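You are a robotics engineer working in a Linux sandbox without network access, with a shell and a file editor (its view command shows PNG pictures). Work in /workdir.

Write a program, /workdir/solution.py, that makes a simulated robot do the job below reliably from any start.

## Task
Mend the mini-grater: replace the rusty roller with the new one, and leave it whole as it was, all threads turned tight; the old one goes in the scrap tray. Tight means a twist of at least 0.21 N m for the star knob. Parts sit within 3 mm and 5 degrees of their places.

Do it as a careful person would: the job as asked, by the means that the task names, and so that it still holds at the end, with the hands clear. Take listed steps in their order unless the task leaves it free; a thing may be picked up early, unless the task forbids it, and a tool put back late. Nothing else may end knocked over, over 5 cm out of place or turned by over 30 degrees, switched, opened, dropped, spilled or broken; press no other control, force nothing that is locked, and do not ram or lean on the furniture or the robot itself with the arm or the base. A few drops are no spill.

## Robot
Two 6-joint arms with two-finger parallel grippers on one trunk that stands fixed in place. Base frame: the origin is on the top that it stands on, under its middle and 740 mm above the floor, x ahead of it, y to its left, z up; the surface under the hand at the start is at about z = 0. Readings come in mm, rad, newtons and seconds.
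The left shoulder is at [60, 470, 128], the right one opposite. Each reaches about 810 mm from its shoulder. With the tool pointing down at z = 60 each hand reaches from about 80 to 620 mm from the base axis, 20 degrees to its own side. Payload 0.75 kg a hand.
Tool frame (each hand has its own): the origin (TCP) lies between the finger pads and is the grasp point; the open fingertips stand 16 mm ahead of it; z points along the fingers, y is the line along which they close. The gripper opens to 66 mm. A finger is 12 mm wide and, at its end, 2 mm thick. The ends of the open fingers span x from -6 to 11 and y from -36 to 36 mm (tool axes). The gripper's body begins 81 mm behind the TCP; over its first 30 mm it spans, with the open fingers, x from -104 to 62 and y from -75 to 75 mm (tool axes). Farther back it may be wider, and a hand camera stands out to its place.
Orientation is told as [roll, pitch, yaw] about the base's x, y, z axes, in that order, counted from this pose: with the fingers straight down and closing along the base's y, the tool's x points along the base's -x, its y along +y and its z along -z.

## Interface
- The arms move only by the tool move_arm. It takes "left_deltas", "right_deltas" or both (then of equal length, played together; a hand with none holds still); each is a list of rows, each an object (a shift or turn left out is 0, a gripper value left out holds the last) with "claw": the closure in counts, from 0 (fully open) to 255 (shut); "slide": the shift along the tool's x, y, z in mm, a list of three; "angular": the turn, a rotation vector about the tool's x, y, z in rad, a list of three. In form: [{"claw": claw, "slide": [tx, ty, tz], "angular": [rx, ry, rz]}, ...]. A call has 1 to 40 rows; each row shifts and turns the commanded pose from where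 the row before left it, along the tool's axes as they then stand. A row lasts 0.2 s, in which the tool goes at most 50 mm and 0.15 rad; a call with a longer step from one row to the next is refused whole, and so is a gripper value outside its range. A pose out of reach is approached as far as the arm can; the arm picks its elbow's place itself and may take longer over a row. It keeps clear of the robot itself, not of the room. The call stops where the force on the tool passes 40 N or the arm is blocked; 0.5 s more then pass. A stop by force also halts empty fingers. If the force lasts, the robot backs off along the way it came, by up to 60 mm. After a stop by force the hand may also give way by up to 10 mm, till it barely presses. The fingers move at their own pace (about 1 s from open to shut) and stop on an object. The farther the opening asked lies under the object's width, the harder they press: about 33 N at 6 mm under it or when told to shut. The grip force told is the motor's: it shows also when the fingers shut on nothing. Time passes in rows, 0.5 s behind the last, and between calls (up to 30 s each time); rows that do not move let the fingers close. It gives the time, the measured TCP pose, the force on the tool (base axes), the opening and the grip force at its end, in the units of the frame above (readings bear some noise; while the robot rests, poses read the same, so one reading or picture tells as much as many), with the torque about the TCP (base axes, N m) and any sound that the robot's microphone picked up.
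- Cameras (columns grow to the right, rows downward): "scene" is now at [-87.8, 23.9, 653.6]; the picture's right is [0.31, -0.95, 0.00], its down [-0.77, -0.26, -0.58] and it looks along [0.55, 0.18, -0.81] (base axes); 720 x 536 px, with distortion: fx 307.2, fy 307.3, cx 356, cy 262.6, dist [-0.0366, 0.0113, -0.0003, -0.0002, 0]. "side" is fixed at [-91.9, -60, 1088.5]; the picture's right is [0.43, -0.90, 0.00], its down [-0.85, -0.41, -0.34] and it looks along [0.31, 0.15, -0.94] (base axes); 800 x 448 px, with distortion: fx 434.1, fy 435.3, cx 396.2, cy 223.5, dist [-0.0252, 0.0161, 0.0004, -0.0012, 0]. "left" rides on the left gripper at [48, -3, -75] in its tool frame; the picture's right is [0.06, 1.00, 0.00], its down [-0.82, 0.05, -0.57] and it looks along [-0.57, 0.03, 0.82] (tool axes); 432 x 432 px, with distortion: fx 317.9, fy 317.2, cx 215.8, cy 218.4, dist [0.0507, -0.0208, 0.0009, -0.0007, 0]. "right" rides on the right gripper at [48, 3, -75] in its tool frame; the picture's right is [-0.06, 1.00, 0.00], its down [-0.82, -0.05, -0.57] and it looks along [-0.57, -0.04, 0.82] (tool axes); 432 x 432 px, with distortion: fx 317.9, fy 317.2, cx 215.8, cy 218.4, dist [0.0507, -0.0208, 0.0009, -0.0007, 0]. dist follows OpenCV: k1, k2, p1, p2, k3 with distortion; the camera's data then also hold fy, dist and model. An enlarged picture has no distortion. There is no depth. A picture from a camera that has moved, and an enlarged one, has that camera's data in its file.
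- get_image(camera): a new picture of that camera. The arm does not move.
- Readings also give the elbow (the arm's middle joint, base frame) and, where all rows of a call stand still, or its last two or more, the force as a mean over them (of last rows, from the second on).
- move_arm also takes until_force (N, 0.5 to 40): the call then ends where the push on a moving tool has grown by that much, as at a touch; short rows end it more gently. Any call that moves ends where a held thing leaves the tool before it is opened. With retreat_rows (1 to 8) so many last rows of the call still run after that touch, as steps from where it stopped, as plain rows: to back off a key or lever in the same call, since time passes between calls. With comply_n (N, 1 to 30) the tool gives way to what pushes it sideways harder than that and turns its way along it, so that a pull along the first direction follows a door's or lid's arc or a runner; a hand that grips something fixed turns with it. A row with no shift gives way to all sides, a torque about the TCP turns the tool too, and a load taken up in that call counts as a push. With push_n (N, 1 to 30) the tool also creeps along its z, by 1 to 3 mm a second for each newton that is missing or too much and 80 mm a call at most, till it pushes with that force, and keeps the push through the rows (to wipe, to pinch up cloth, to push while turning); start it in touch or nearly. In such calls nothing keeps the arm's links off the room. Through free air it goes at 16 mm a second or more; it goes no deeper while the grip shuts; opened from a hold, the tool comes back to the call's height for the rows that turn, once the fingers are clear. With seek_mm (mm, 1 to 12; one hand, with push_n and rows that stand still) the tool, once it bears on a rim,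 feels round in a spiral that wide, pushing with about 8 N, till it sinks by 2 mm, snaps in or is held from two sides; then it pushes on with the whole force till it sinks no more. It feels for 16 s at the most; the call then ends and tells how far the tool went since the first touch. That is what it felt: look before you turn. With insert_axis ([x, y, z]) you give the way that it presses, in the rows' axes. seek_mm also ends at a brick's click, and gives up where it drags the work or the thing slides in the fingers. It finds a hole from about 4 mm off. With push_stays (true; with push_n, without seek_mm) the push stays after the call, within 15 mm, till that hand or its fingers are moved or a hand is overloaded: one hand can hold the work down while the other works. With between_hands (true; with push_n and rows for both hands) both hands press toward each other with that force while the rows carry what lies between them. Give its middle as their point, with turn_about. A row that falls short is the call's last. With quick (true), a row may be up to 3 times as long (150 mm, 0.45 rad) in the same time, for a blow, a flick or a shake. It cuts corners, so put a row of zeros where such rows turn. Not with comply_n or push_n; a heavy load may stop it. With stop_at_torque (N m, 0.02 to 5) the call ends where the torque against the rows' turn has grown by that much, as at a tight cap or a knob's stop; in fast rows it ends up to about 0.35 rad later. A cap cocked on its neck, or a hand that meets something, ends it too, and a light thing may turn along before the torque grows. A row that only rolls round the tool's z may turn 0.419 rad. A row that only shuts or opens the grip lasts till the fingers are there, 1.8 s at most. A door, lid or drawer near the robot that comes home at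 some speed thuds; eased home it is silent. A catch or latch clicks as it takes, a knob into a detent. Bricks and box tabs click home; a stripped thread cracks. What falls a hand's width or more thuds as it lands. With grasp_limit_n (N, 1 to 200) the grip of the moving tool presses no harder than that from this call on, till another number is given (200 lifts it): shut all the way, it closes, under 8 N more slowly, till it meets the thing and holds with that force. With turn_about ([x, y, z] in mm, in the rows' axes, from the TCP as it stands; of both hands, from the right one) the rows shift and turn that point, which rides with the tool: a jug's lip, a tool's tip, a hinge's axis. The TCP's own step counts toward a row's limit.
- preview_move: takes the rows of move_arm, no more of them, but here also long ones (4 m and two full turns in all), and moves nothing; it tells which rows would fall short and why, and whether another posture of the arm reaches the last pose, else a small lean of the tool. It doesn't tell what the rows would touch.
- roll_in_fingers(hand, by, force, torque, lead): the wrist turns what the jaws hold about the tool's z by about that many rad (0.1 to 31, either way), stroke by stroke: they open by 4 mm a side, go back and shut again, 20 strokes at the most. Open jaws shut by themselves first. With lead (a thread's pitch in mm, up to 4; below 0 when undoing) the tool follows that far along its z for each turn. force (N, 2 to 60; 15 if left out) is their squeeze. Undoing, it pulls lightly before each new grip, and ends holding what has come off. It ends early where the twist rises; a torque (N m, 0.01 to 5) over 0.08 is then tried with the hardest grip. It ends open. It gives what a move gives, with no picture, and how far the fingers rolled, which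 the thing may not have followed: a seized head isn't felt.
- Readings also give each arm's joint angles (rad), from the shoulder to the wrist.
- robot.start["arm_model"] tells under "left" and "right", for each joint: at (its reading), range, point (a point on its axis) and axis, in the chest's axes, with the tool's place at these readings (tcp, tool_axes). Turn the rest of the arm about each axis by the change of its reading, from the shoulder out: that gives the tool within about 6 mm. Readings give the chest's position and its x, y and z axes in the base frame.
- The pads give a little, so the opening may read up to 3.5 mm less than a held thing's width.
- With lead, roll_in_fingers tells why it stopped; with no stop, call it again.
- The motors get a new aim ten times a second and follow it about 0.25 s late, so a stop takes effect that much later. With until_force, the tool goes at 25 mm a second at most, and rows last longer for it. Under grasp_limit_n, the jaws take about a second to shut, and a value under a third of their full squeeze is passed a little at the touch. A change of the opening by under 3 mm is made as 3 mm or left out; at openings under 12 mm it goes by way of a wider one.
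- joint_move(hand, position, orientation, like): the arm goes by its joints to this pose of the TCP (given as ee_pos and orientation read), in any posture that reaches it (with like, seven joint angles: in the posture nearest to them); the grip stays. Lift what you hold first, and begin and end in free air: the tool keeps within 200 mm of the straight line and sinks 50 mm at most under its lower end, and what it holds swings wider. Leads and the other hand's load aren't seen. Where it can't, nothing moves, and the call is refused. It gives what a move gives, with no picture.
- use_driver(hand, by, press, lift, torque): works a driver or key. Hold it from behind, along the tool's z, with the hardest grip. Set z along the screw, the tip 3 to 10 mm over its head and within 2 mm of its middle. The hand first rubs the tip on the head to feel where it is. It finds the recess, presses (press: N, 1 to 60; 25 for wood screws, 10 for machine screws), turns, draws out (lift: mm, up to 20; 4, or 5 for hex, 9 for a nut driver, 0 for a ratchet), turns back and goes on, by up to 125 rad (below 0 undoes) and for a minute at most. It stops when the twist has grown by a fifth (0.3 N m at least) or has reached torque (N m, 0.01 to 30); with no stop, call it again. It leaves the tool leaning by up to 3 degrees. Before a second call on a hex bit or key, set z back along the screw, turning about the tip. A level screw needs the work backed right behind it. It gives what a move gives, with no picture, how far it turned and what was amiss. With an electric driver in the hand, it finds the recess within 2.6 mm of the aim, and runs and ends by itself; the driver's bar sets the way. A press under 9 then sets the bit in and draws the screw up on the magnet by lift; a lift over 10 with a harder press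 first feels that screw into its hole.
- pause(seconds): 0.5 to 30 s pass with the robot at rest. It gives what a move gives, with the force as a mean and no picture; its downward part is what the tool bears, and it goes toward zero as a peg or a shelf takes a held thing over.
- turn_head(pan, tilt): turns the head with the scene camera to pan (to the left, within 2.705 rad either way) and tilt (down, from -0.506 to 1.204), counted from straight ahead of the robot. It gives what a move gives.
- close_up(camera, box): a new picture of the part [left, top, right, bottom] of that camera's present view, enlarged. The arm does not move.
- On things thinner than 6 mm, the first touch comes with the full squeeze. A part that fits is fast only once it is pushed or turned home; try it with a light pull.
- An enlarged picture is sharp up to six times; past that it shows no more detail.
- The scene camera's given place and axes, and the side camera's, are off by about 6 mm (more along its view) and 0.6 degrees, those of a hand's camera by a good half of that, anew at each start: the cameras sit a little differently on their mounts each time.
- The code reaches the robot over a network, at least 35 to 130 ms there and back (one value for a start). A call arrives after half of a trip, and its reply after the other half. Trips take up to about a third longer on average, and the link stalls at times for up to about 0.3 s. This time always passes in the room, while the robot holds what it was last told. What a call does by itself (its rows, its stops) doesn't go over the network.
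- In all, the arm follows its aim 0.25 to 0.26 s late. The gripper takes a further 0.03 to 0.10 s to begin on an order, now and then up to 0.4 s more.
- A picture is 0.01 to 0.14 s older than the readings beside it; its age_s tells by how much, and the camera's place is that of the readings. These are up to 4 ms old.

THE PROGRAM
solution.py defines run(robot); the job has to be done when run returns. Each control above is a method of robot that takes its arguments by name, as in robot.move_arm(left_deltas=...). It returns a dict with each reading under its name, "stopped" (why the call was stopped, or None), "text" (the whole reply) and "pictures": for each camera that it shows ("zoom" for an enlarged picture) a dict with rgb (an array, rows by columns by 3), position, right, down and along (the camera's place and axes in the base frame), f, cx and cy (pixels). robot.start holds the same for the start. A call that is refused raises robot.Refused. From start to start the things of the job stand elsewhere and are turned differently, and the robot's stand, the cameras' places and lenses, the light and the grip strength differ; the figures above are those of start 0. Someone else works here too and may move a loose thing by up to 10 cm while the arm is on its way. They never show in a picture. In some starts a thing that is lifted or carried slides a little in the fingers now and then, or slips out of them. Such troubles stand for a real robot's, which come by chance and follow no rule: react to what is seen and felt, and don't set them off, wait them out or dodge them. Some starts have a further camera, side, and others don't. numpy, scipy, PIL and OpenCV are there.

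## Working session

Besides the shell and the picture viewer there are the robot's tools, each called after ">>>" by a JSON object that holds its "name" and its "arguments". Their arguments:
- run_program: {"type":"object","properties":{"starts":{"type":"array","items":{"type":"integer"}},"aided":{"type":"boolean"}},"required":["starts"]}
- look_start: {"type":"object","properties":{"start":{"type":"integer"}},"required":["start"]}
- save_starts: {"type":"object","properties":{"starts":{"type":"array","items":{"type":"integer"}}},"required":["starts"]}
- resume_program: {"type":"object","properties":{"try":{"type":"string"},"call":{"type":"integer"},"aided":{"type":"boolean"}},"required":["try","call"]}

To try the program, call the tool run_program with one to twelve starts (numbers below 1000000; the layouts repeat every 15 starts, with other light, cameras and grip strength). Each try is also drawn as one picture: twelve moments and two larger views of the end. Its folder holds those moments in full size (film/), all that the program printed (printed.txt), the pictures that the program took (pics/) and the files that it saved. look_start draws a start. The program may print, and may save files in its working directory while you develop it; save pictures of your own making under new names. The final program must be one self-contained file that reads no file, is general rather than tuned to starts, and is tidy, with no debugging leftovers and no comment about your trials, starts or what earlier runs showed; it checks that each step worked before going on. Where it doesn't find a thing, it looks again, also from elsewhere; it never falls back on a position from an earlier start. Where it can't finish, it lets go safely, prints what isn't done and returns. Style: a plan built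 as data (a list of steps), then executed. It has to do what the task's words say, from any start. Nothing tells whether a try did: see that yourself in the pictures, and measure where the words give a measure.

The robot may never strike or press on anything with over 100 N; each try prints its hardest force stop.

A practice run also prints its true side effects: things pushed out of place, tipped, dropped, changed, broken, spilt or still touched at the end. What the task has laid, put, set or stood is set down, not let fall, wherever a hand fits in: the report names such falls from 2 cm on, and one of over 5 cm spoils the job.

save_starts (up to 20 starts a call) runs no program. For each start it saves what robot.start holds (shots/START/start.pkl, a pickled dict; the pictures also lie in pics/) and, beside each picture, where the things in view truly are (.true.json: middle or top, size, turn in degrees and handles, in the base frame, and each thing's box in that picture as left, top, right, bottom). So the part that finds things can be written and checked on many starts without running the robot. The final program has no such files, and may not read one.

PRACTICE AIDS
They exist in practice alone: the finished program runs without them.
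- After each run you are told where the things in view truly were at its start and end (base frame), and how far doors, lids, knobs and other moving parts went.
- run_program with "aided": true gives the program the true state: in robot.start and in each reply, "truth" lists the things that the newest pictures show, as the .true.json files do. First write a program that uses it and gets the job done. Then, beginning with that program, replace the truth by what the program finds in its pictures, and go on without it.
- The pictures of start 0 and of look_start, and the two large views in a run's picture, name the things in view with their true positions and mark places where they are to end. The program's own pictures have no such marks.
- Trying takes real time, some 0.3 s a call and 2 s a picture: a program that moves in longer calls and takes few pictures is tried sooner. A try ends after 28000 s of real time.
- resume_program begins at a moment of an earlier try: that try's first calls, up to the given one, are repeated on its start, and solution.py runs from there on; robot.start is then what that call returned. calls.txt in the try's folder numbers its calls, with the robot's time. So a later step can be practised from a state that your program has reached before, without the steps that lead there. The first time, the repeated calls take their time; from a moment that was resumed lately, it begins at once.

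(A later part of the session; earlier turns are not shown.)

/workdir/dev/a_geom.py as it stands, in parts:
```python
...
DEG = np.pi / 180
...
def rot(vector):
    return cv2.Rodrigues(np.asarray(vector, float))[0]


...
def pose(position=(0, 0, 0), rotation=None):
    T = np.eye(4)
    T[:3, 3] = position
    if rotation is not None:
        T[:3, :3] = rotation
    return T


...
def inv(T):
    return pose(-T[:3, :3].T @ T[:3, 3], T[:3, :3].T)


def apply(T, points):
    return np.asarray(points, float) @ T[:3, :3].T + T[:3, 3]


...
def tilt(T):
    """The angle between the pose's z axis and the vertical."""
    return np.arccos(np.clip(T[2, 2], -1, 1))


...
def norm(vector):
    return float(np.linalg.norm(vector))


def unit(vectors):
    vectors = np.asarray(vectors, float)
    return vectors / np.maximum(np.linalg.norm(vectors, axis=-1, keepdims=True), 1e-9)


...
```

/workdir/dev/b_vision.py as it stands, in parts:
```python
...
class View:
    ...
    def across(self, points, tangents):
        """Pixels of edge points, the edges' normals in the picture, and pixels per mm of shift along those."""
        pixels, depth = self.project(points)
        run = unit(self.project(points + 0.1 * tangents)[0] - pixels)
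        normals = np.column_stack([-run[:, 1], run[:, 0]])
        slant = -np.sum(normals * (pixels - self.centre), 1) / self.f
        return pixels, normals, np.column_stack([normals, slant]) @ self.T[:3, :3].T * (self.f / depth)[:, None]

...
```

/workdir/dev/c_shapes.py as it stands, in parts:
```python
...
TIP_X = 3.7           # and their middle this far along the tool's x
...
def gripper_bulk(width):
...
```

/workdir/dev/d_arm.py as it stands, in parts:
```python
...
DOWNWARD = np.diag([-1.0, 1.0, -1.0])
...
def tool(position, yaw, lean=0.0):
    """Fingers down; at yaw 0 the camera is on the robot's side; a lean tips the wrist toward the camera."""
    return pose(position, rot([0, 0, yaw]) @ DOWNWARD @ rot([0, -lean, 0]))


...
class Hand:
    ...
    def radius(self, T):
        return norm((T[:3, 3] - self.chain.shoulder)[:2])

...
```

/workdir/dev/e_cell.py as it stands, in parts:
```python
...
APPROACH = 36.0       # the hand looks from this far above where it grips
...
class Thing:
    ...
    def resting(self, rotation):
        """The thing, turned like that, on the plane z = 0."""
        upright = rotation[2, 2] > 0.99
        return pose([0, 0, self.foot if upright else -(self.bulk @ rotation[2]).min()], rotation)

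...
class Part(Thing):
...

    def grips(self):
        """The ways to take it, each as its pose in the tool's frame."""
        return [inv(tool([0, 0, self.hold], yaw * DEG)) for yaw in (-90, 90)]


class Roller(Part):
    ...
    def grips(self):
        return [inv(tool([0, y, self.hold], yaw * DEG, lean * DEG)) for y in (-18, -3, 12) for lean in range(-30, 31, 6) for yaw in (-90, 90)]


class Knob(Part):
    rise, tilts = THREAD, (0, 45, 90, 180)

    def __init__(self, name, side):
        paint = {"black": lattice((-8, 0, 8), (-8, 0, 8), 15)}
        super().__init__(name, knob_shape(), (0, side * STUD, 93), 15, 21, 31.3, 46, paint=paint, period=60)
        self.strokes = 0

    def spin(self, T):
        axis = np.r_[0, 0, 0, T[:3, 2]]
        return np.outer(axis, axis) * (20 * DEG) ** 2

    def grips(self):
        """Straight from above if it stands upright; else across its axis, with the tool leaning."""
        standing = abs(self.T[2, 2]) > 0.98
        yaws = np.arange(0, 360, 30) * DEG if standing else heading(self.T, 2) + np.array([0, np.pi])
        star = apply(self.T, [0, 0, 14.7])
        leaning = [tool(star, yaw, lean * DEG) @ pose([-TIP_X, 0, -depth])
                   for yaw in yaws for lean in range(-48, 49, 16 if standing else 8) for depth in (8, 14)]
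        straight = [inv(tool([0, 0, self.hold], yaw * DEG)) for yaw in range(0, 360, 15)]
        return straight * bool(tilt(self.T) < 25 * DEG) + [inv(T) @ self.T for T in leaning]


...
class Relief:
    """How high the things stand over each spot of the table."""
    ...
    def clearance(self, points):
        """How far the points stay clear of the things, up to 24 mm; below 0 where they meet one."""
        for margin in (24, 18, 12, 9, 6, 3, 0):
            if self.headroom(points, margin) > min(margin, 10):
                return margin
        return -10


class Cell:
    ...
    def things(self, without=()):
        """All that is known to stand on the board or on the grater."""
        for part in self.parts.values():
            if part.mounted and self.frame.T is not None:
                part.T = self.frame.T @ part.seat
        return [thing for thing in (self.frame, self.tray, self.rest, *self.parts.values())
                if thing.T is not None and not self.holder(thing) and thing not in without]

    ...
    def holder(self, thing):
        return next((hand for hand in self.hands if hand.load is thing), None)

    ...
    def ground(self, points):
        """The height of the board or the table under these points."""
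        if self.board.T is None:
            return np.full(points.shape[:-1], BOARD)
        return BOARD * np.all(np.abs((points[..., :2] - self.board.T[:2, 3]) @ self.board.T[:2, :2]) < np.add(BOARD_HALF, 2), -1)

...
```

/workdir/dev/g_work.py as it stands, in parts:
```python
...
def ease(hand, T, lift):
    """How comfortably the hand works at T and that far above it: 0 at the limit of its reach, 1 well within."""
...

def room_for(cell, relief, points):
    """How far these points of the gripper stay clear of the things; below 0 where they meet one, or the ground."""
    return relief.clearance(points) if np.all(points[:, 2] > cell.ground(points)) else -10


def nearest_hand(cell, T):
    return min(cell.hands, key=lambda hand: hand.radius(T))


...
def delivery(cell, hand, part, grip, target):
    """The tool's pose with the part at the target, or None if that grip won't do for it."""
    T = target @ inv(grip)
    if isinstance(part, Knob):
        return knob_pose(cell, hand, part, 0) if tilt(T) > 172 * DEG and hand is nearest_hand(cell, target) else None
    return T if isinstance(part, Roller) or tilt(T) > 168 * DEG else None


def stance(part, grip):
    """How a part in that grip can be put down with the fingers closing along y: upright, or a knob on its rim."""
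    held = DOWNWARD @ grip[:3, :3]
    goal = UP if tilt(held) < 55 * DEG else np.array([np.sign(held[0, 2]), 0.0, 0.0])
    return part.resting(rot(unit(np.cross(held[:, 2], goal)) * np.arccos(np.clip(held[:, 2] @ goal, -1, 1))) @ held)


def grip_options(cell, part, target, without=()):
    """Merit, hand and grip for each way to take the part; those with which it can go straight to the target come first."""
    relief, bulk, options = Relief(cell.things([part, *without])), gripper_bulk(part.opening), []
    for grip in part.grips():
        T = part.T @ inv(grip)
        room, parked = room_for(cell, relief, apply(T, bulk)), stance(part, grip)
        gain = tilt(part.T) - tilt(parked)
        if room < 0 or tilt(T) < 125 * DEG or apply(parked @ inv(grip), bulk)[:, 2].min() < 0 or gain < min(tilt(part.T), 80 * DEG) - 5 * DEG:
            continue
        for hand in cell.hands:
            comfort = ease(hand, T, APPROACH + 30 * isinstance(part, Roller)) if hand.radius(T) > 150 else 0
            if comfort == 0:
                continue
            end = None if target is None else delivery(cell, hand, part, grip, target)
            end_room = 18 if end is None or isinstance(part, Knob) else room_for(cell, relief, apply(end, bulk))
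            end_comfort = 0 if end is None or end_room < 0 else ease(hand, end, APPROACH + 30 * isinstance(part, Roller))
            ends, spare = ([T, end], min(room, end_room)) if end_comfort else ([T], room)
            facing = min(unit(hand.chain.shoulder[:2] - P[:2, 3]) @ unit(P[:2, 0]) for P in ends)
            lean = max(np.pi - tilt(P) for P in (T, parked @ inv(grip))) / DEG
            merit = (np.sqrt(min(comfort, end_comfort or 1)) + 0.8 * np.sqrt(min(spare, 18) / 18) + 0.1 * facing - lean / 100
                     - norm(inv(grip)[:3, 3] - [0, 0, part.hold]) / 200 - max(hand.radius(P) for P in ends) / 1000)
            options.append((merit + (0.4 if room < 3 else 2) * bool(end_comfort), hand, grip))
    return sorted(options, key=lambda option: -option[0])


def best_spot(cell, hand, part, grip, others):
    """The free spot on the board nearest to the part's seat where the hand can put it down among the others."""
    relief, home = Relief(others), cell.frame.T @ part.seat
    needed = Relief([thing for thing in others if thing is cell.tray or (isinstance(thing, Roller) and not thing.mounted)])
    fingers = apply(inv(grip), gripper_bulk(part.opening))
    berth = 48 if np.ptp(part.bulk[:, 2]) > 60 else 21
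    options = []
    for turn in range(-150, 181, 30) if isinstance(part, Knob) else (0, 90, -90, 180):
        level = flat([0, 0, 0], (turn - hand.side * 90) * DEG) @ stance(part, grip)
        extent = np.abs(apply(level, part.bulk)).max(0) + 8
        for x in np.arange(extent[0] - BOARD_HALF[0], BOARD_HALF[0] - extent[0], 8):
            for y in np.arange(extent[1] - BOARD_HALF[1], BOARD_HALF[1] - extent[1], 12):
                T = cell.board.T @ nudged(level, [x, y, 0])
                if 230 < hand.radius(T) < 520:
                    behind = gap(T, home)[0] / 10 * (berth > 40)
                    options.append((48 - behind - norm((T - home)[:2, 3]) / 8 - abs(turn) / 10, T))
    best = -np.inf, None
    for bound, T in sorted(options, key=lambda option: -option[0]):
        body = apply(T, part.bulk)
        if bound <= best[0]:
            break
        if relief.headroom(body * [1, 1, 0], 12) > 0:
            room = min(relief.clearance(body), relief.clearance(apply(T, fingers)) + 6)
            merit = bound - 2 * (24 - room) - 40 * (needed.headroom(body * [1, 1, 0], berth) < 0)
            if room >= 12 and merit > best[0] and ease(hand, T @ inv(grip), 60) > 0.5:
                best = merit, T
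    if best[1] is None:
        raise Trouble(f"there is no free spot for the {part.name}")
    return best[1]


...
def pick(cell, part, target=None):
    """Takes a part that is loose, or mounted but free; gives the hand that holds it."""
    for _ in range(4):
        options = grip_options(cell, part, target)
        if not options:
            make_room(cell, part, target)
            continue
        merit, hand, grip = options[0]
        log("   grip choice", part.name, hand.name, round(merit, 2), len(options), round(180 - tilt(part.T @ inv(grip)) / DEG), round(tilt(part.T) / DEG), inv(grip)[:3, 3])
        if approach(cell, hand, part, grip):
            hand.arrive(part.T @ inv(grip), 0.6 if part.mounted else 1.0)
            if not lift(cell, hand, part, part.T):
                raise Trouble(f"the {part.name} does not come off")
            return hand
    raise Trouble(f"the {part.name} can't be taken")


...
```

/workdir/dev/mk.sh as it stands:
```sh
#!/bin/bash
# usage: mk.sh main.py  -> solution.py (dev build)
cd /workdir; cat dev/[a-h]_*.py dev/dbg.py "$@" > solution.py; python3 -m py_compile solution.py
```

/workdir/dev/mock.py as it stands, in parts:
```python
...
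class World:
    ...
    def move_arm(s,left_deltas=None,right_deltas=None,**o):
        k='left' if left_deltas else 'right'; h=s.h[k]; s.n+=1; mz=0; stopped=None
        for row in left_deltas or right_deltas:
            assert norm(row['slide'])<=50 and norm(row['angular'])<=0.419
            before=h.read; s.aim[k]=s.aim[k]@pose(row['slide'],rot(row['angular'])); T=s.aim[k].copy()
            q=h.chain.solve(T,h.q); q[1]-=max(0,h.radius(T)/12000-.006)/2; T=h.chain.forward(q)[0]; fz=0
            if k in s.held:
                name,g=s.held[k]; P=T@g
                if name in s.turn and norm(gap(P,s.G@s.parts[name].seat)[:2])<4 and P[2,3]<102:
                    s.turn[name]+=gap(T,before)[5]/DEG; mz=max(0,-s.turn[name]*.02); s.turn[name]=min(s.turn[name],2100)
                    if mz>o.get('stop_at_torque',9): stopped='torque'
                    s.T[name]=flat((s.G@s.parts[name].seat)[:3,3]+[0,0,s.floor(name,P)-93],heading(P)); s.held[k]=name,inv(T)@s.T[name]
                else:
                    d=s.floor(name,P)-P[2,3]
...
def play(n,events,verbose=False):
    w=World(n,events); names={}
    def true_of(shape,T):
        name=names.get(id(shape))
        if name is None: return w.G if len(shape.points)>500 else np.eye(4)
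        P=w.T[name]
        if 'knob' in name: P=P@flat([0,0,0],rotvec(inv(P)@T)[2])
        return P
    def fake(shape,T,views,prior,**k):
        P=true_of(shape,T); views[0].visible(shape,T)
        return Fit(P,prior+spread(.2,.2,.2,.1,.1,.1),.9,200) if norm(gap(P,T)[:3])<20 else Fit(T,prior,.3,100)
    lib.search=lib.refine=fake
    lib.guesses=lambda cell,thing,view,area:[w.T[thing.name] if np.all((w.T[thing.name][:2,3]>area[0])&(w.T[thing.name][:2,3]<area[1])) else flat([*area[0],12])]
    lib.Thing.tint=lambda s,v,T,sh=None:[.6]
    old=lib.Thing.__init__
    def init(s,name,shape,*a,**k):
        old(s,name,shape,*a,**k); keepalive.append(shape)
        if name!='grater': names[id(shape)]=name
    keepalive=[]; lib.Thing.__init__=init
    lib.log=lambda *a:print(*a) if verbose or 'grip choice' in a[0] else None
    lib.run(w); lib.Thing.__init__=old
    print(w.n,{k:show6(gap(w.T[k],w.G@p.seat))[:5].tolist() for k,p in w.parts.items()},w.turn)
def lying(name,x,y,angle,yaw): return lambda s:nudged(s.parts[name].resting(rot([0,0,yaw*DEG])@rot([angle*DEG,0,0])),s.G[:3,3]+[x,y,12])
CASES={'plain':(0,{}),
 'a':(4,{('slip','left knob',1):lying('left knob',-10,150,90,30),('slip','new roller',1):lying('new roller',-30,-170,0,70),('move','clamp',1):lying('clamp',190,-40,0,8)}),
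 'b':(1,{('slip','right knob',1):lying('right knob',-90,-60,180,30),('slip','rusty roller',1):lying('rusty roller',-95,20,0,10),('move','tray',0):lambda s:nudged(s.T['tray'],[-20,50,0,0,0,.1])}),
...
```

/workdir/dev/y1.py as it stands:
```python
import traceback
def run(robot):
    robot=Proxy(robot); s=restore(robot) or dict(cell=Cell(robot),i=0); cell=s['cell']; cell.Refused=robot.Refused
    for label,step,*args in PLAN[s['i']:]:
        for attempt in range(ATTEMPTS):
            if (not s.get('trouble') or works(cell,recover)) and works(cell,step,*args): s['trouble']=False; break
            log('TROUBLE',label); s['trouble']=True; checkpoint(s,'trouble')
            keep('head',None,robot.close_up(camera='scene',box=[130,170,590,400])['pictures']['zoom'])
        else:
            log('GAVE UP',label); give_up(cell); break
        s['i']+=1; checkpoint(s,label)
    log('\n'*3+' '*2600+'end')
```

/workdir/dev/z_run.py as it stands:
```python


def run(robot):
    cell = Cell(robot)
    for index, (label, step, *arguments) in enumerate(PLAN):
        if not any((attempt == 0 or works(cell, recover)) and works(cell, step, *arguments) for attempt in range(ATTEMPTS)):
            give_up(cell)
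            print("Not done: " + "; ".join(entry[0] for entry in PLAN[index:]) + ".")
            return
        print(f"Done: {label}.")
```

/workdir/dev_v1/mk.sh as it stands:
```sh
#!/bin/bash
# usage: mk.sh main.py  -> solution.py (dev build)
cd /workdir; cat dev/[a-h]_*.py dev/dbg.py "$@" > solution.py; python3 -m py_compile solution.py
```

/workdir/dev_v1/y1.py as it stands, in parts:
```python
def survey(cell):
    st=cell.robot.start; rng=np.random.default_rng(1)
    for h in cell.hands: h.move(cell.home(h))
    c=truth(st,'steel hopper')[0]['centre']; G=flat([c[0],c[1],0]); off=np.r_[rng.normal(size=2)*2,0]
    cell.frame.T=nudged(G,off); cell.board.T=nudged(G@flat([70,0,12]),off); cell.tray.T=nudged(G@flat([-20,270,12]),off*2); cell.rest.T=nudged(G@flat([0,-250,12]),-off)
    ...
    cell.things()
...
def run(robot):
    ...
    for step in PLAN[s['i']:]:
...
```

```bash
cd /workdir; sed -i 's/ q\[1\]-=max(0,h.radius(T)\/12000-.006)\/2;//; s/^    lib.search=lib.refine=fake/    lib.search=lib.refine=fake; lib.Hand.aim_for=lambda s,q,way:s.chain.forward(q)[0]/' dev/mock.py; export OMP_NUM_THREADS=1; time python3 dev/mock.py plain a b c 2>&1 | tail -150
```

```text
===== plain
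Done: find the grater and the other things.
Done: calibrate the arms on the grater.
Done: take off the left knob.
Done: take off the right knob.
   grip choice hopper left 1.4 4 0 0 [ 0.  0. 66.]
Done: take off the hopper.
   grip choice clamp left 1.16 4 0 0 [ 0.   0.  16.3]
Done: take off the clamp.
   grip choice rusty roller left 3.02 92 0 0 [ 0. -3.  9.]
Done: lay the rusty roller in the scrap tray.
   grip choice new roller right 3.29 66 0 0 [ 0. -3.  9.]
Done: put in the new roller.
   grip choice clamp left 3.11 2 0 0 [ 0.   0.  16.3]
Done: put on the clamp.
   grip choice hopper left 3.36 2 0 0 [ 0.  0. 66.]
Done: put on the hopper.
   grip choice left knob left 3.33 112 0 0 [ 3.7  0.  28.7]
Done: put on the left knob.
Done: turn the left knob tight.
   grip choice right knob right 3.44 118 0 0 [ 0.  0. 21.]
Done: put on the right knob.
Done: turn the right knob tight.
Done: look the work over with the hands clear.
552 {'left knob': [0.0, 0.0, -0.06, 0.0, 0.0], 'right knob': [0.0, 0.0, -0.06, 0.0, 0.0], 'hopper': [0.0, -0.0, 0.0, -0.0, 0.0], 'clamp': [0.0, -0.0, 0.0, -0.0, 0.0], 'rusty roller': [-20.0, 270.7, -36.75, -0.0, -0.0], 'new roller': [0.0, 0.0, 0.0, -0.0, -0.0]} {'left knob': np.float64(-17.499323675859667), 'right knob': np.float64(-17.49931355435129)}
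===== a
Done: find the grater and the other things.
Done: calibrate the arms on the grater.
Done: take off the left knob.
Done: take off the right knob.
   grip choice hopper right 1.45 2 0 0 [ 0.  0. 66.]
Done: take off the hopper.
   grip choice clamp right 1.21 2 0 0 [ 0.   0.  16.3]
Done: take off the clamp.
   grip choice rusty roller left 2.73 84 18 0 [ 0. 12.  9.]
Done: lay the rusty roller in the scrap tray.
   grip choice new roller right 2.92 27 0 0 [ 0. -3.  9.]
*** slip new roller
Trouble: the new roller slipped out of the fingers.
   grip choice new roller right 2.98 36 0 0 [ 0. -3.  9.]
Done: put in the new roller.
   grip choice clamp right 3.14 2 0 0 [ 0.   0.  16.3]
Done: put on the clamp.
   grip choice hopper right 3.4 2 0 0 [ 0.  0. 66.]
Done: put on the hopper.
   grip choice left knob left 3.39 94 0 0 [ 0.  0. 21.]
*** slip left knob
Trouble: the left knob slipped out of the fingers.
Trouble: no hand gets at the left knob.
Trouble: no hand gets at the left knob.
Trouble: no hand gets at the left knob.
Trouble: no hand gets at the left knob.
Trouble: no hand gets at the left knob.
Not done: put on the left knob; turn the left knob tight; put on the right knob; turn the right knob tight; look the work over with the hands clear.
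368 {'left knob': [-10.0, 62.0, -66.22, 87.75, 23.51], 'right knob': [-67.65, -91.22, -81.0, 0.0, -0.0], 'hopper': [-0.0, 0.0, -0.0, 0.0, -0.0], 'clamp': [0.0, 0.0, 0.0, 0.0, -0.0], 'rusty roller': [-20.0, 270.7, -36.75, -0.0, 0.0], 'new roller': [0.0, 0.0, 0.0, -0.0, -0.0]} {'left knob': np.float64(2100.0), 'right knob': np.float64(2100.0)}
===== b
Done: find the grater and the other things.
Done: calibrate the arms on the grater.
Done: take off the left knob.
Done: take off the right knob.
   grip choice hopper left 1.48 2 0 0 [ 0.  0. 66.]
Done: take off the hopper.
   grip choice clamp left 1.25 2 0 0 [ 0.   0.  16.3]
Done: take off the clamp.
   grip choice rusty roller left 3.08 77 0 0 [ 0. -3.  9.]
*** slip rusty roller
Trouble: the rusty roller slipped out of the fingers.
   grip choice rusty roller left 3.14 42 0 0 [ 0. -3.  9.]
Done: lay the rusty roller in the scrap tray.
   grip choice new roller right 2.77 66 30 0 [-0. -3.  9.]
Done: put in the new roller.
   grip choice clamp left 3.14 2 0 0 [ 0.   0.  16.3]
Done: put on the clamp.
   grip choice hopper left 3.43 2 0 0 [ 0.  0. 66.]
Done: put on the hopper.
   grip choice left knob left 3.34 106 0 0 [ 1.85  3.2  28.7 ]
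Done: put on the left knob.
Done: turn the left knob tight.
   grip choice right knob left 3.32 214 0 0 [-1.85  3.2  28.7 ]
*** slip right knob
Trouble: the right knob slipped out of the fingers.
   grip choice right knob left 0.87 23 48 180 [ 3.96 -6.87  2.58]
Trouble: no hand gets at the right knob.
Trouble: no hand gets at the right knob.
Trouble: no hand gets at the right knob.
Trouble: no hand gets at the right knob.
Trouble: no hand gets at the right knob.
Not done: put on the right knob; turn the right knob tight; look the work over with the hands clear.
496 {'left knob': [0.0, 0.0, -0.06, 0.0, 0.0], 'right knob': [189.58, 109.3, -64.65, -80.82, -80.82], 'hopper': [-0.0, -0.0, -0.0, -0.0, -0.0], 'clamp': [-0.0, -0.0, 0.0, -0.0, -0.0], 'rusty roller': [-20.0, 270.7, -36.75, -0.0, -0.0], 'new roller': [-0.0, 0.0, 0.0, -0.0, 0.0]} {'left knob': np.float64(-17.499319692175042), 'right knob': np.float64(2100.0)}
===== c
Done: find the grater and the other things.
Done: calibrate the arms on the grater.
Done: take off the left knob.
Done: take off the right knob.
   grip choice hopper right 1.41 2 0 0 [ 0.  0. 66.]
*** slip hopper
Trouble: the hopper slipped out of the fingers.
   grip choice hopper right 1.4 2 0 0 [ 0.  0. 66.]
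Done: take off the hopper.
   grip choice clamp right 1.17 4 0 0 [ 0.   0.  16.3]
Done: take off the clamp.
   grip choice rusty roller left 2.92 90 6 0 [-0. -3.  9.]
Done: lay the rusty roller in the scrap tray.
   grip choice new roller right 2.88 51 0 0 [ 0. -3.  9.]
Done: put in the new roller.
   grip choice clamp right 3.13 2 0 0 [ 0.   0.  16.3]
Done: put on the clamp.
   grip choice hopper right 3.37 2 0 0 [ 0.  0. 66.]
Done: put on the hopper.
   grip choice left knob left 3.42 121 0 0 [ 0.  0. 21.]
Done: put on the left knob.
Done: turn the left knob tight.
   grip choice right knob right 3.31 122 0 0 [-1.85 -3.2  28.7 ]
Done: put on the right knob.
Done: turn the right knob tight.
Done: look the work over with the hands clear.
558 {'left knob': [0.0, 0.0, -0.06, -0.0, -0.0], 'right knob': [0.0, 0.0, -0.06, -0.0, -0.0], 'hopper': [0.0, 0.0, 0.0, 0.0, -0.0], 'clamp': [0.0, 0.0, 0.0, 0.0, 0.0], 'rusty roller': [-20.0, 270.7, -36.75, 0.0, -0.0], 'new roller': [0.0, 0.0, 0.0, 0.0, -0.0]} {'left knob': np.float64(-17.49931866939189), 'right knob': np.float64(-17.499310947359454)}
real	1m37.622s
user	1m36.829s
sys	0m1.550s
```

```bash
cd /workdir; python3 - <<'E'
def sub(f,a,b,n=1):
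    s=open(f).read(); assert s.count(a)>=1,(f,a); open(f,'w').write(s.replace(a,b,n))
f='dev/g_work.py'
s=open(f).read()
a=s.index('def room_for('); b=s.index('def nearest_hand(')
s=s[:a]+'''def stays_above(T, bulk, ground):
    """Whether the gripper at T is above the ground: its fingertips just so, its body with room to spare."""
    return np.all(apply(T, bulk)[:, 2] + np.clip(bulk[:, 2] / 10, -8, 0) > ground)


def room_for(cell, relief, T, bulk):
    """How far the gripper at T stays clear of the things; below 0 where it meets one, or the ground."""
    return relief.clearance(apply(T, bulk)) if stays_above(T, bulk, cell.ground(apply(T, bulk))) else -10


'''+s[b:]
a=s.index('def stance('); b=s.index('def best_spot(')
s=s[:a]+'''def stance(part, grip):
    """How a part in that grip is put down with the fingers closing along y: as upright as a lean of the tool allows."""
    held = DOWNWARD @ grip[:3, :3]
    angle = next((angle for angle in part.tilts if tilt(held) < (angle + 52) * DEG), 0) * DEG
    goal = np.array([np.copysign(np.sin(angle), held[0, 2]), 0, np.cos(angle)])
    return part.resting(rot(unit(np.cross(held[:, 2], goal)) * np.arccos(np.clip(held[:, 2] @ goal, -1, 1))) @ held)


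def grip_options(cell, part, target, without=()):
    """Merit, hand and grip for each way to take the part.

    Those with which it can go straight to the target come first, then those with which it can be set more upright."""
    relief, bulk, options = Relief(cell.things([part, *without])), gripper_bulk(part.opening), []
    for grip in part.grips():
        T, parked = part.T @ inv(grip), stance(part, grip)
        room, gain = room_for(cell, relief, T, bulk), tilt(part.T) - tilt(parked)
        if room < 0 or tilt(T) < 125 * DEG or gain < -10 * DEG or not stays_above(parked @ inv(grip), bulk, 0):
            continue
        for hand in cell.hands:
            comfort = ease(hand, T, APPROACH + 30 * isinstance(part, Roller)) if hand.radius(T) > 150 else 0
            if comfort == 0:
                continue
            end = None if target is None else delivery(cell, hand, part, grip, target)
            end_room = 18 if end is None or isinstance(part, Knob) else room_for(cell, relief, end, bulk)
            end_comfort = 0 if end is None or end_room < 0 else ease(hand, end, APPROACH + 30 * isinstance(part, Roller))
            ends, spare = ([T, end], min(room, end_room)) if end_comfort else ([T], room)
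            facing = min(unit(hand.chain.shoulder[:2] - P[:2, 3]) @ unit(P[:2, 0]) for P in ends)
            lean = (2 * (np.pi - tilt(T)) + np.pi - tilt(parked @ inv(grip))) / DEG
            merit = (np.sqrt(min(comfort, end_comfort or 1)) + 0.8 * np.sqrt(min(spare, 18) / 18) + 0.1 * facing - lean / 200
                     - norm(inv(grip)[:3, 3] - [0, 0, part.hold]) / 200 - max(hand.radius(P) for P in ends) / 1000)
            use = 2 if end_comfort else 1.5 * (gain > 30 * DEG)
            options.append((merit + use * (0.2 if room < 3 else 1), hand, grip))
    return sorted(options, key=lambda option: -option[0])


'''+s[b:]
open(f,'w').write(s)
sub(f,'''    fingers = apply(inv(grip), gripper_bulk(part.opening))
''','''    leans = (0, 48) if tilt(stance(part, grip)) > 135 * DEG else (0,)
    tools = [inv(grip) @ pose(rotation=rot([0, -lean * DEG, 0])) for lean in leans]
    fingers = np.vstack([apply(P, gripper_bulk(part.opening)) for P in tools])
''')
sub(f,"and ease(hand, T @ inv(grip), 60) > 0.5:","and all(ease(hand, T @ P, 60) > 0.5 for P in tools):")
sub(f,'''among the others."""
    relief, home''','''among the others.

    A knob that has to be put on its head gets the room to be taken again with the tool leaning."""
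    relief, home''')
sub(f,'''    for _ in range(4):
        hand = cell.holder(part) or pick''','''    for _ in range(6):
        hand = cell.holder(part) or pick''')
sub('dev/e_cell.py','THREAD, (0, 45, 90, 180)','THREAD, (0, 43, 90, 180)')
sub('dev/e_cell.py','''        straight = [inv(tool([0, 0, self.hold], yaw * DEG)) for yaw in range(0, 360, 15)]
        return straight * bool(tilt(self.T) < 25 * DEG) + [inv(T) @ self.T for T in leaning]''','''        straight = [inv(tool([0, 0, self.hold], yaw * DEG)) for yaw in range(0, 360, 15)] if tilt(self.T) < 25 * DEG else []
        return straight + [inv(T) @ self.T for T in leaning if tilt(self.T) > 25 * DEG or tilt(T) < 179 * DEG]''')
sub('dev/mock.py',"('move','clamp',1):lying('clamp',190,-40,0,8)","('move','clamp',1):lying('clamp',190,-40,0,8),('move','right knob',0):lying('right knob',-100,-150,0,8)")
E
export OMP_NUM_THREADS=1; time python3 dev/mock.py a b c 2>&1 | grep -v Done| tail -150
```

```text
===== a
   grip choice hopper right 1.45 2 0 0 [ 0.  0. 66.]
   grip choice clamp right 1.21 2 0 0 [ 0.   0.  16.3]
   grip choice rusty roller left 2.64 84 18 0 [ 0. 12.  9.]
   grip choice new roller right 2.92 27 0 0 [ 0. -3.  9.]
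*** slip new roller
Trouble: the new roller slipped out of the fingers.
   grip choice new roller right 2.98 36 0 0 [ 0. -3.  9.]
*** moved right knob
   grip choice clamp right 3.14 2 0 0 [ 0.   0.  16.3]
   grip choice hopper right 3.4 2 0 0 [ 0.  0. 66.]
   grip choice left knob left 3.39 76 0 0 [ 0.  0. 21.]
*** slip left knob
Trouble: the left knob slipped out of the fingers.
   grip choice left knob left 0.53 5 24 90 [12.38  7.15 12.39]
   grip choice left knob left 1.15 15 16 90 [ 7.54  4.35 16.05]
   grip choice left knob left 1.15 15 16 90 [ 7.54  4.35 16.05]
   grip choice left knob left 1.15 15 16 90 [ 7.54  4.35 16.05]
   grip choice left knob left 1.15 15 16 90 [ 7.54  4.35 16.05]
   grip choice left knob left 1.15 15 16 90 [ 7.54  4.35 16.05]
Trouble: the left knob can't be taken the right way.
   grip choice left knob left 1.15 15 16 90 [ 7.54  4.35 16.05]
   grip choice left knob left 1.15 15 16 90 [ 7.54  4.35 16.05]
   grip choice left knob left 1.15 15 16 90 [ 7.54  4.35 16.05]
   grip choice left knob left 1.15 15 16 90 [ 7.54  4.35 16.05]
   grip choice left knob left 1.15 15 16 90 [ 7.54  4.35 16.05]
   grip choice left knob left 1.15 15 16 90 [ 7.54  4.35 16.05]
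Trouble: the left knob can't be taken the right way.
   grip choice left knob left 1.15 15 16 90 [ 7.54  4.35 16.05]
   grip choice left knob left 1.15 15 16 90 [ 7.54  4.35 16.05]
   grip choice left knob left 1.15 15 16 90 [ 7.54  4.35 16.05]
   grip choice left knob left 1.15 15 16 90 [ 7.54  4.35 16.05]
   grip choice left knob left 1.15 15 16 90 [ 7.54  4.35 16.05]
   grip choice left knob left 1.15 15 16 90 [ 7.54  4.35 16.05]
Trouble: the left knob can't be taken the right way.
   grip choice left knob left 1.15 15 16 90 [ 7.54  4.35 16.05]
   grip choice left knob left 1.15 15 16 90 [ 7.54  4.35 16.05]
   grip choice left knob left 1.15 15 16 90 [ 7.54  4.35 16.05]
   grip choice left knob left 1.15 15 16 90 [ 7.54  4.35 16.05]
   grip choice left knob left 1.15 15 16 90 [ 7.54  4.35 16.05]
   grip choice left knob left 1.15 15 16 90 [ 7.54  4.35 16.05]
Trouble: the left knob can't be taken the right way.
   grip choice left knob left 1.15 15 16 90 [ 7.54  4.35 16.05]
   grip choice left knob left 1.15 15 16 90 [ 7.54  4.35 16.05]
   grip choice left knob left 1.15 15 16 90 [ 7.54  4.35 16.05]
   grip choice left knob left 1.15 15 16 90 [ 7.54  4.35 16.05]
   grip choice left knob left 1.15 15 16 90 [ 7.54  4.35 16.05]
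   grip choice left knob left 1.15 15 16 90 [ 7.54  4.35 16.05]
Trouble: the left knob can't be taken the right way.
Not done: put on the left knob; turn the left knob tight; put on the right knob; turn the right knob tight; look the work over with the hands clear.
823 {'left knob': [-3.65, 75.0, -66.22, 90.0, -0.0], 'right knob': [-100.0, -62.0, -81.0, 0.0, 0.0], 'hopper': [-0.0, 0.0, -0.0, 0.0, -0.0], 'clamp': [0.0, 0.0, 0.0, 0.0, -0.0], 'rusty roller': [-20.0, 270.7, -36.75, -0.0, 0.0], 'new roller': [0.0, 0.0, 0.0, -0.0, -0.0]} {'left knob': np.float64(2100.0), 'right knob': np.float64(2100.0)}
===== b
   grip choice hopper left 1.48 2 0 0 [ 0.  0. 66.]
   grip choice clamp left 1.25 2 0 0 [ 0.   0.  16.3]
   grip choice rusty roller left 3.08 77 0 0 [ 0. -3.  9.]
*** slip rusty roller
Trouble: the rusty roller slipped out of the fingers.
   grip choice rusty roller left 3.14 42 0 0 [ 0. -3.  9.]
   grip choice new roller right 2.62 66 30 0 [-0. -3.  9.]
   grip choice clamp left 3.14 2 0 0 [ 0.   0.  16.3]
   grip choice hopper left 3.43 2 0 0 [ 0.  0. 66.]
   grip choice left knob left 3.34 88 0 0 [ 0.  0. 21.]
   grip choice right knob left 3.22 174 0 0 [ 0.  0. 21.]
*** slip right knob
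Trouble: the right knob slipped out of the fingers.
   grip choice right knob left 2.16 35 48 180 [ 3.96 -6.87  2.58]
   grip choice right knob left 2.22 27 0 90 [  7.   -12.12  18.4 ]
   grip choice right knob left 2.46 34 0 43 [ 1.37 -2.38 23.07]
   grip choice right knob left 3.22 174 0 0 [ 0.  0. 21.]
633 {'left knob': [0.0, 0.0, -0.06, -0.0, -0.0], 'right knob': [0.0, 0.0, -0.06, 0.0, 0.0], 'hopper': [-0.0, -0.0, -0.0, -0.0, -0.0], 'clamp': [-0.0, -0.0, 0.0, -0.0, -0.0], 'rusty roller': [-20.0, 270.7, -36.75, -0.0, -0.0], 'new roller': [-0.0, 0.0, 0.0, -0.0, 0.0]} {'left knob': np.float64(-17.499319706310583), 'right knob': np.float64(-17.499319645416353)}
===== c
   grip choice hopper right 1.41 2 0 0 [ 0.  0. 66.]
*** slip hopper
Trouble: the hopper slipped out of the fingers.
   grip choice hopper right 1.4 2 0 0 [ 0.  0. 66.]
   grip choice clamp right 1.17 4 0 0 [ 0.   0.  16.3]
   grip choice rusty roller left 2.89 90 6 0 [-0. -3.  9.]
   grip choice new roller right 2.88 51 0 0 [ 0. -3.  9.]
   grip choice clamp right 3.13 2 0 0 [ 0.   0.  16.3]
   grip choice hopper right 3.37 2 0 0 [ 0.  0. 66.]
   grip choice left knob left 3.42 97 0 0 [ 0.  0. 21.]
   grip choice right knob right 3.28 104 0 0 [ 0.  0. 21.]
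557 {'left knob': [0.0, 0.0, -0.06, -0.0, -0.0], 'right knob': [0.0, 0.0, -0.06, -0.0, -0.0], 'hopper': [0.0, 0.0, 0.0, 0.0, -0.0], 'clamp': [0.0, 0.0, 0.0, 0.0, 0.0], 'rusty roller': [-20.0, 270.7, -36.75, 0.0, -0.0], 'new roller': [0.0, 0.0, 0.0, 0.0, -0.0]} {'left knob': np.float64(-17.49931866939189), 'right knob': np.float64(-17.49931094735817)}
real	2m3.370s
user	2m1.156s
sys	0m1.432s
```

```bash
cd /workdir; python3 - <<'E'
def sub(f,a,b,n=1):
    s=open(f).read(); assert s.count(a)>=1,(f,a); open(f,'w').write(s.replace(a,b,n))
f='dev/g_work.py'
sub(f,'''    leans = (0, 48) if tilt(stance(part, grip)) > 135 * DEG else (0,)
    tools = [inv(grip) @ pose(rotation=rot([0, -lean * DEG, 0])) for lean in leans]
''','''    parked, tools = stance(part, grip), [inv(grip)]
    if tilt(parked) > 25 * DEG:
        tools.append(inv(parked) @ part.across(parked, 0, 48 * DEG if tilt(parked) > 135 * DEG else 0, 8))
''')
sub(f,"(turn - hand.side * 90) * DEG) @ stance(part, grip)","(turn - hand.side * 90) * DEG) @ parked")
sub(f,"A knob that has to be put on its head gets the room to be taken again with the tool leaning.","A knob that can't be put upright yet gets the room for the grip that will turn it further.")
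f='dev/e_cell.py'
sub(f,'''        star = apply(self.T, [0, 0, 14.7])
        leaning = [tool(star, yaw, lean * DEG) @ pose([-TIP_X, 0, -depth])
''','''        leaning = [self.across(self.T, yaw, lean * DEG, depth)
''')
sub(f,'''    def grips(self):
        """Straight from above if''','''    def across(self, T, yaw, lean, depth):
        """The tool with the star of the knob at T between its pads, that far ahead of the TCP."""
        return tool(apply(T, [0, 0, 14.7]), yaw, lean) @ pose([-TIP_X, 0, -depth])

    def grips(self):
        """Straight from above if''')
E
export OMP_NUM_THREADS=1; time python3 dev/mock.py a b 2>&1 | grep -v Done| tail -150
```

```text
===== a
   grip choice hopper right 1.45 2 0 0 [ 0.  0. 66.]
   grip choice clamp right 1.21 2 0 0 [ 0.   0.  16.3]
   grip choice rusty roller left 2.64 84 18 0 [ 0. 12.  9.]
   grip choice new roller right 2.92 27 0 0 [ 0. -3.  9.]
*** slip new roller
Trouble: the new roller slipped out of the fingers.
   grip choice new roller right 2.98 36 0 0 [ 0. -3.  9.]
*** moved right knob
   grip choice clamp right 3.14 2 0 0 [ 0.   0.  16.3]
   grip choice hopper right 3.4 2 0 0 [ 0.  0. 66.]
   grip choice left knob left 3.39 76 0 0 [ 0.  0. 21.]
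*** slip left knob
Trouble: the left knob slipped out of the fingers.
   grip choice left knob left 0.53 5 24 90 [12.38  7.15 12.39]
   grip choice left knob left 2.62 17 0 90 [ 6.93  4.   18.4 ]
   grip choice left knob left 2.63 35 0 43 [ 2.38  1.37 23.07]
   grip choice left knob left 3.24 74 0 0 [ 0.  0. 21.]
   grip choice right knob right 3.5 105 0 0 [ 0.  0. 21.]
621 {'left knob': [0.0, 0.0, -0.06, 0.0, 0.0], 'right knob': [0.0, 0.0, -0.06, 0.0, 0.0], 'hopper': [-0.0, 0.0, -0.0, 0.0, -0.0], 'clamp': [0.0, 0.0, 0.0, 0.0, -0.0], 'rusty roller': [-20.0, 270.7, -36.75, -0.0, 0.0], 'new roller': [0.0, 0.0, 0.0, -0.0, -0.0]} {'left knob': np.float64(-17.499320630461423), 'right knob': np.float64(-17.49931592839462)}
===== b
   grip choice hopper left 1.48 2 0 0 [ 0.  0. 66.]
   grip choice clamp left 1.25 2 0 0 [ 0.   0.  16.3]
   grip choice rusty roller left 3.08 77 0 0 [ 0. -3.  9.]
*** slip rusty roller
Trouble: the rusty roller slipped out of the fingers.
   grip choice rusty roller left 3.14 42 0 0 [ 0. -3.  9.]
   grip choice new roller right 2.62 66 30 0 [-0. -3.  9.]
   grip choice clamp left 3.14 2 0 0 [ 0.   0.  16.3]
   grip choice hopper left 3.43 2 0 0 [ 0.  0. 66.]
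   grip choice left knob left 3.34 88 0 0 [ 0.  0. 21.]
   grip choice right knob left 3.22 174 0 0 [ 0.  0. 21.]
*** slip right knob
Trouble: the right knob slipped out of the fingers.
   grip choice right knob left 2.16 35 48 180 [ 3.96 -6.87  2.58]
   grip choice right knob left 2.64 44 8 90 [ 4.22 -7.31 12.15]
   grip choice right knob left 2.96 43 40 43 [ 2.06 -3.56 22.5 ]
615 {'left knob': [0.0, 0.0, -0.06, -0.0, -0.0], 'right knob': [0.0, 0.0, -0.06, 0.0, 0.0], 'hopper': [-0.0, -0.0, -0.0, -0.0, -0.0], 'clamp': [-0.0, -0.0, 0.0, -0.0, -0.0], 'rusty roller': [-20.0, 270.7, -36.75, -0.0, -0.0], 'new roller': [-0.0, 0.0, 0.0, -0.0, 0.0]} {'left knob': np.float64(-17.499319706310583), 'right knob': np.float64(-17.414574532638365)}
real	1m1.903s
user	1m1.089s
sys	0m0.864s
```

```bash
cd /workdir; dev/mk.sh dev/y1.py; du -sh runs ckpt; df -h . | tail -1
```

```text
1.6G	runs
2.6G	ckpt
/dev/vda        252G  5.7G   76G   7% /
```

>>> {"name": "run_program", "arguments": {"starts": [100,101,102,103,104,105,106,107,108,109,110,111], "aided": true}}

```text
start 100: the program ran to its end; ended at 1448 s after 731 calls; force stops 0; side effects: none; picture: runs/038_start100/film.png
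truly, at the start (base frame, mm): new roller middle [194.0, -127.0, 33.0], turned 12.0 degrees; red bearing clamp middle [265.0, 120.0, 86.0], turned -90.0 degrees; steel hopper middle [265.0, 120.0, 128.0], turned -90.0 degrees; star knob middle [265.0, 208.0, 104.0], turned -90.0 degrees; star knob middle [265.0, 32.0, 104.0], turned -90.0 degrees; rusty roller middle [266.0, 120.0, 74.0], turned -90.0 degrees; scrap tray top [245.0, 390.0, 16.0], turned -90.0 degrees; scrap tray middle [245.0, 390.0, 25.0], turned -90.0 degrees; grater leaflet middle [631.0, 367.0, 133.0], turned -92.0 degrees; green grater frame middle [307.0, 120.0, 60.0], turned -90.0 degrees; beige work board middle [335.0, 120.0, 6.0], turned -90.0 degrees
truly, at the end (base frame, mm): new roller middle [265.0, 121.0, 74.0], turned -90.0 degrees; red bearing clamp middle [265.0, 121.0, 85.0], turned -90.0 degrees; steel hopper middle [265.0, 121.0, 128.0], turned -91.0 degrees; star knob middle [265.0, 208.0, 104.0], turned 93.0 degrees; star knob middle [265.0, 32.0, 104.0], turned 175.0 degrees; rusty roller middle [250.0, 390.0, 37.0], turned -89.0 degrees; scrap tray top [245.0, 390.0, 16.0], turned -90.0 degrees; scrap tray middle [245.0, 390.0, 25.0], turned -90.0 degrees; roller rest middle [265.0, -130.0, 29.0], turned -90.0 degrees; green grater frame middle [308.0, 120.0, 60.0], turned -90.0 degrees; beige work board middle [335.0, 120.0, 6.0], turned -90.0 degrees; grater leaflet middle [631.0, 367.0, 133.0], turned -92.0 degrees
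                                                                                                                                                                                                                                                                                                                                                                                                                                                                                                                                                                                                                                                                                                                                                                                                                                                                                                                                                                                                                                                                                                                                                                                                                                                                                                                                                                                                                                                                                                                                                                                                                                                                                                                                                                                                                                                                                                                                                                                                                                                                                                                                                                                                                                                                                                                                                                                                                                                                                                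                                                                                                end

start 101: the program ran to its end; ended at 1487 s after 744 calls; force stops 0; side effects: none; picture: runs/038_start101/film.png
truly, at the start (base frame, mm): new roller middle [172.0, -247.0, 33.0], turned -98.0 degrees; red bearing clamp middle [265.0, -30.0, 86.0], turned -90.0 degrees; steel hopper middle [265.0, -30.0, 128.0], turned -90.0 degrees; star knob middle [265.0, 58.0, 104.0], turned -90.0 degrees; star knob middle [265.0, -118.0, 104.0], turned -90.0 degrees; rusty roller middle [266.0, -30.0, 74.0], turned -90.0 degrees; scrap tray top [245.0, 240.0, 16.0], turned -90.0 degrees; green grater frame middle [307.0, -30.0, 60.0], turned -90.0 degrees; beige work board middle [335.0, -30.0, 6.0], turned -90.0 degrees; roller rest middle [265.0, -280.0, 29.0], turned -90.0 degrees; scrap tray middle [245.0, 240.0, 25.0], turned -90.0 degrees
truly, at the end (base frame, mm): new roller middle [264.0, -28.0, 74.0], turned -90.0 degrees; red bearing clamp middle [264.0, -28.0, 85.0], turned -90.0 degrees; steel hopper middle [266.0, -28.0, 128.0], turned -90.0 degrees; star knob middle [265.0, 59.0, 104.0], turned 124.0 degrees; star knob middle [265.0, -117.0, 104.0], turned 125.0 degrees; rusty roller middle [249.0, 238.0, 37.0], turned -90.0 degrees; scrap tray top [245.0, 240.0, 16.0], turned -90.0 degrees; roller rest middle [265.0, -279.0, 29.0], turned -90.0 degrees; scrap tray middle [245.0, 240.0, 25.0], turned -90.0 degrees; green grater frame middle [307.0, -29.0, 60.0], turned -90.0 degrees; grater leaflet middle [627.0, 241.0, 133.0], turned -91.0 degrees; beige work board middle [335.0, -29.0, 6.0], turned -90.0 degrees
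                                                                                                                                                                                                                                                                                                                                                                                                                                                                                                                                                                                                                                                                                                                                                                                                                                                                                                                                                                                                                                                                                                                                                                                                                                                                                                                                                                                                                                                                                                                                                                                                                                                                                                                                                                                                                                                                                                                                                                                                                                                                                                                                                                                                                                                                                                                                                                                                                                                                                                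                                                                                                end

start 102: the program ran to its end; ended at 1495 s after 740 calls; force stops 0; side effects: none; picture: runs/038_start102/film.png
truly, at the start (base frame, mm): new roller middle [203.0, -259.0, 33.0], turned 80.0 degrees; red bearing clamp middle [265.0, -30.0, 86.0], turned -90.0 degrees; steel hopper middle [265.0, -30.0, 128.0], turned -90.0 degrees; star knob middle [265.0, 58.0, 104.0], turned -90.0 degrees; star knob middle [265.0, -118.0, 104.0], turned -90.0 degrees; rusty roller middle [266.0, -30.0, 74.0], turned -90.0 degrees; scrap tray top [245.0, 240.0, 16.0], turned -90.0 degrees; green grater frame middle [307.0, -30.0, 60.0], turned -90.0 degrees; beige work board middle [335.0, -30.0, 6.0], turned -90.0 degrees; roller rest middle [265.0, -280.0, 29.0], turned -90.0 degrees; scrap tray middle [245.0, 240.0, 25.0], turned -90.0 degrees; grater leaflet middle [623.0, 207.0, 133.0], turned -88.0 degrees
truly, at the end (base frame, mm): new roller middle [265.0, -33.0, 74.0], turned -90.0 degrees; red bearing clamp middle [265.0, -32.0, 85.0], turned -90.0 degrees; steel hopper middle [265.0, -32.0, 128.0], turned -90.0 degrees; star knob middle [266.0, 57.0, 104.0], turned 39.0 degrees; star knob middle [266.0, -119.0, 104.0], turned 124.0 degrees; rusty roller middle [251.0, 238.0, 37.0], turned -90.0 degrees; scrap tray top [246.0, 239.0, 16.0], turned -90.0 degrees; roller rest middle [266.0, -281.0, 29.0], turned -90.0 degrees; scrap tray middle [246.0, 239.0, 25.0], turned -90.0 degrees; grater leaflet middle [623.0, 207.0, 133.0], turned -88.0 degrees; green grater frame middle [309.0, -31.0, 60.0], turned -90.0 degrees; beige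 work board middle [336.0, -31.0, 6.0], turned -90.0 degrees
                                                                                                                                                                                                                                                                                                                                                                                                                                                                                                                                                                                                                                                                                                                                                                                                                                                                                                                                                                                                                                                                                                                                                                                                                                                                                                                                                                                                                                                                                                                                                                                                                                                                                                                                                                                                                                                                                                                                                                                                                                                                                                                                                                                                                                                                                                                                                                                                                                   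                                                                                                                                                             end

start 103: the program ran to its end; ended at 817 s after 471 calls; force stops 0; side effects: none; picture: runs/038_start103/film.png
truly, at the start (base frame, mm): new roller middle [269.0, -329.0, 33.0], turned 160.0 degrees; red bearing clamp middle [265.0, 20.0, 86.0], turned -90.0 degrees; steel hopper middle [265.0, 20.0, 128.0], turned -90.0 degrees; star knob middle [265.0, 108.0, 104.0], turned -90.0 degrees; star knob middle [265.0, -68.0, 104.0], turned -90.0 degrees; rusty roller middle [266.0, 20.0, 74.0], turned -90.0 degrees; scrap tray top [245.0, 290.0, 16.0], turned -90.0 degrees; green grater frame middle [307.0, 20.0, 60.0], turned -90.0 degrees; scrap tray middle [245.0, 290.0, 25.0], turned -90.0 degrees; roller rest middle [265.0, -230.0, 29.0], turned -90.0 degrees; beige work board middle [335.0, 20.0, 6.0], turned -90.0 degrees; grater leaflet middle [628.0, 244.0, 133.0], turned -88.0 degrees
truly, at the end (base frame, mm): new roller middle [265.0, 20.0, 74.0], turned -90.0 degrees; red bearing clamp middle [459.0, 155.0, 17.0], turned -90.0 degrees; steel hopper middle [368.0, 264.0, 50.0], turned -90.0 degrees; star knob middle [191.0, 180.0, 23.0], turned 134.0 degrees; star knob middle [348.0, -143.0, 23.0], turned 117.0 degrees; rusty roller middle [247.0, 287.0, 37.0], turned -90.0 degrees; scrap tray top [245.0, 290.0, 16.0], turned -90.0 degrees; scrap tray middle [245.0, 290.0, 25.0], turned -90.0 degrees; roller rest middle [265.0, -230.0, 29.0], turned -90.0 degrees; grater leaflet middle [628.0, 244.0, 133.0], turned -88.0 degrees; green grater frame middle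 [308.0, 20.0, 60.0], turned -90.0 degrees; beige work board middle [335.0, 20.0, 6.0], turned -90.0 degrees
                                                                                                                                                                                                                                                                                                                                                                                                                                                                                                                                                                                                                                                                                                                                                                                                                                                                                                                                                                                                                                                                                                                                                                                                                                                                                                                                                                                                                                                                                                                                                                                                                                                                                                                                                                                                                                                                                                                                                                                                                                                                                                                                                                                                                                                                                                                                                                                   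                                                                                                                                                                                                             end

start 104: the program ran to its end; ended at 1495 s after 746 calls; force stops 0; side effects: none; picture: runs/038_start104/film.png
truly, at the start (base frame, mm): new roller middle [200.0, -244.0, 33.0], turned 166.0 degrees; red bearing clamp middle [265.0, -30.0, 86.0], turned -90.0 degrees; steel hopper middle [265.0, -30.0, 128.0], turned -90.0 degrees; star knob middle [265.0, 58.0, 104.0], turned -90.0 degrees; star knob middle [265.0, -118.0, 104.0], turned -90.0 degrees; rusty roller middle [266.0, -30.0, 74.0], turned -90.0 degrees; scrap tray top [245.0, 240.0, 16.0], turned -90.0 degrees; green grater frame middle [307.0, -30.0, 60.0], turned -90.0 degrees; beige work board middle [335.0, -30.0, 6.0], turned -90.0 degrees; roller rest middle [265.0, -280.0, 29.0], turned -90.0 degrees; scrap tray middle [245.0, 240.0, 25.0], turned -90.0 degrees; grater leaflet middle [630.0, 191.0, 133.0], turned -90.0 degrees
truly, at the end (base frame, mm): new roller middle [264.0, -29.0, 74.0], turned -90.0 degrees; red bearing clamp middle [264.0, -28.0, 85.0], turned -90.0 degrees; steel hopper middle [264.0, -28.0, 128.0], turned -90.0 degrees; star knob middle [264.0, 59.0, 104.0], turned 154.0 degrees; star knob middle [264.0, -117.0, 104.0], turned 105.0 degrees; rusty roller middle [249.0, 237.0, 37.0], turned -90.0 degrees; scrap tray top [245.0, 240.0, 16.0], turned -90.0 degrees; roller rest middle [265.0, -280.0, 29.0], turned -90.0 degrees; scrap tray middle [245.0, 240.0, 25.0], turned -90.0 degrees; green grater frame middle [307.0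, -29.0, 60.0], turned -90.0 degrees; grater leaflet middle [630.0, 191.0, 133.0], turned -90.0 degrees; beige work board middle [335.0, -30.0, 6.0], turned -90.0 degrees
                                                                                                                                                                                                                                                                                                                                                                                                                                                                                                                                                                                                                                                                                                                                                                                                                                                                                                                                                                                                                                                                                                                                                                                                                                                                                                                                                                                                                                                                                                                                                                                                                                                                                                                                                                                                                                                                                                                                                                                                                                                                                                                                                                                                                                                                                                                     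                                                                                                                                                                                                                                                                           end

start 105: the program ran to its end; ended at 1487 s after 722 calls; force stops 0; side effects: none; picture: runs/038_start105/film.png
truly, at the start (base frame, mm): new roller middle [204.0, -208.0, 33.0], turned -163.0 degrees; red bearing clamp middle [265.0, 20.0, 86.0], turned -90.0 degrees; steel hopper middle [265.0, 20.0, 128.0], turned -90.0 degrees; star knob middle [265.0, 108.0, 104.0], turned -90.0 degrees; star knob middle [265.0, -68.0, 104.0], turned -90.0 degrees; rusty roller middle [266.0, 20.0, 74.0], turned -90.0 degrees; scrap tray top [245.0, 290.0, 16.0], turned -90.0 degrees; green grater frame middle [307.0, 20.0, 60.0], turned -90.0 degrees; beige work board middle [335.0, 20.0, 6.0], turned -90.0 degrees; roller rest middle [265.0, -230.0, 29.0], turned -90.0 degrees; scrap tray middle [245.0, 290.0, 25.0], turned -90.0 degrees
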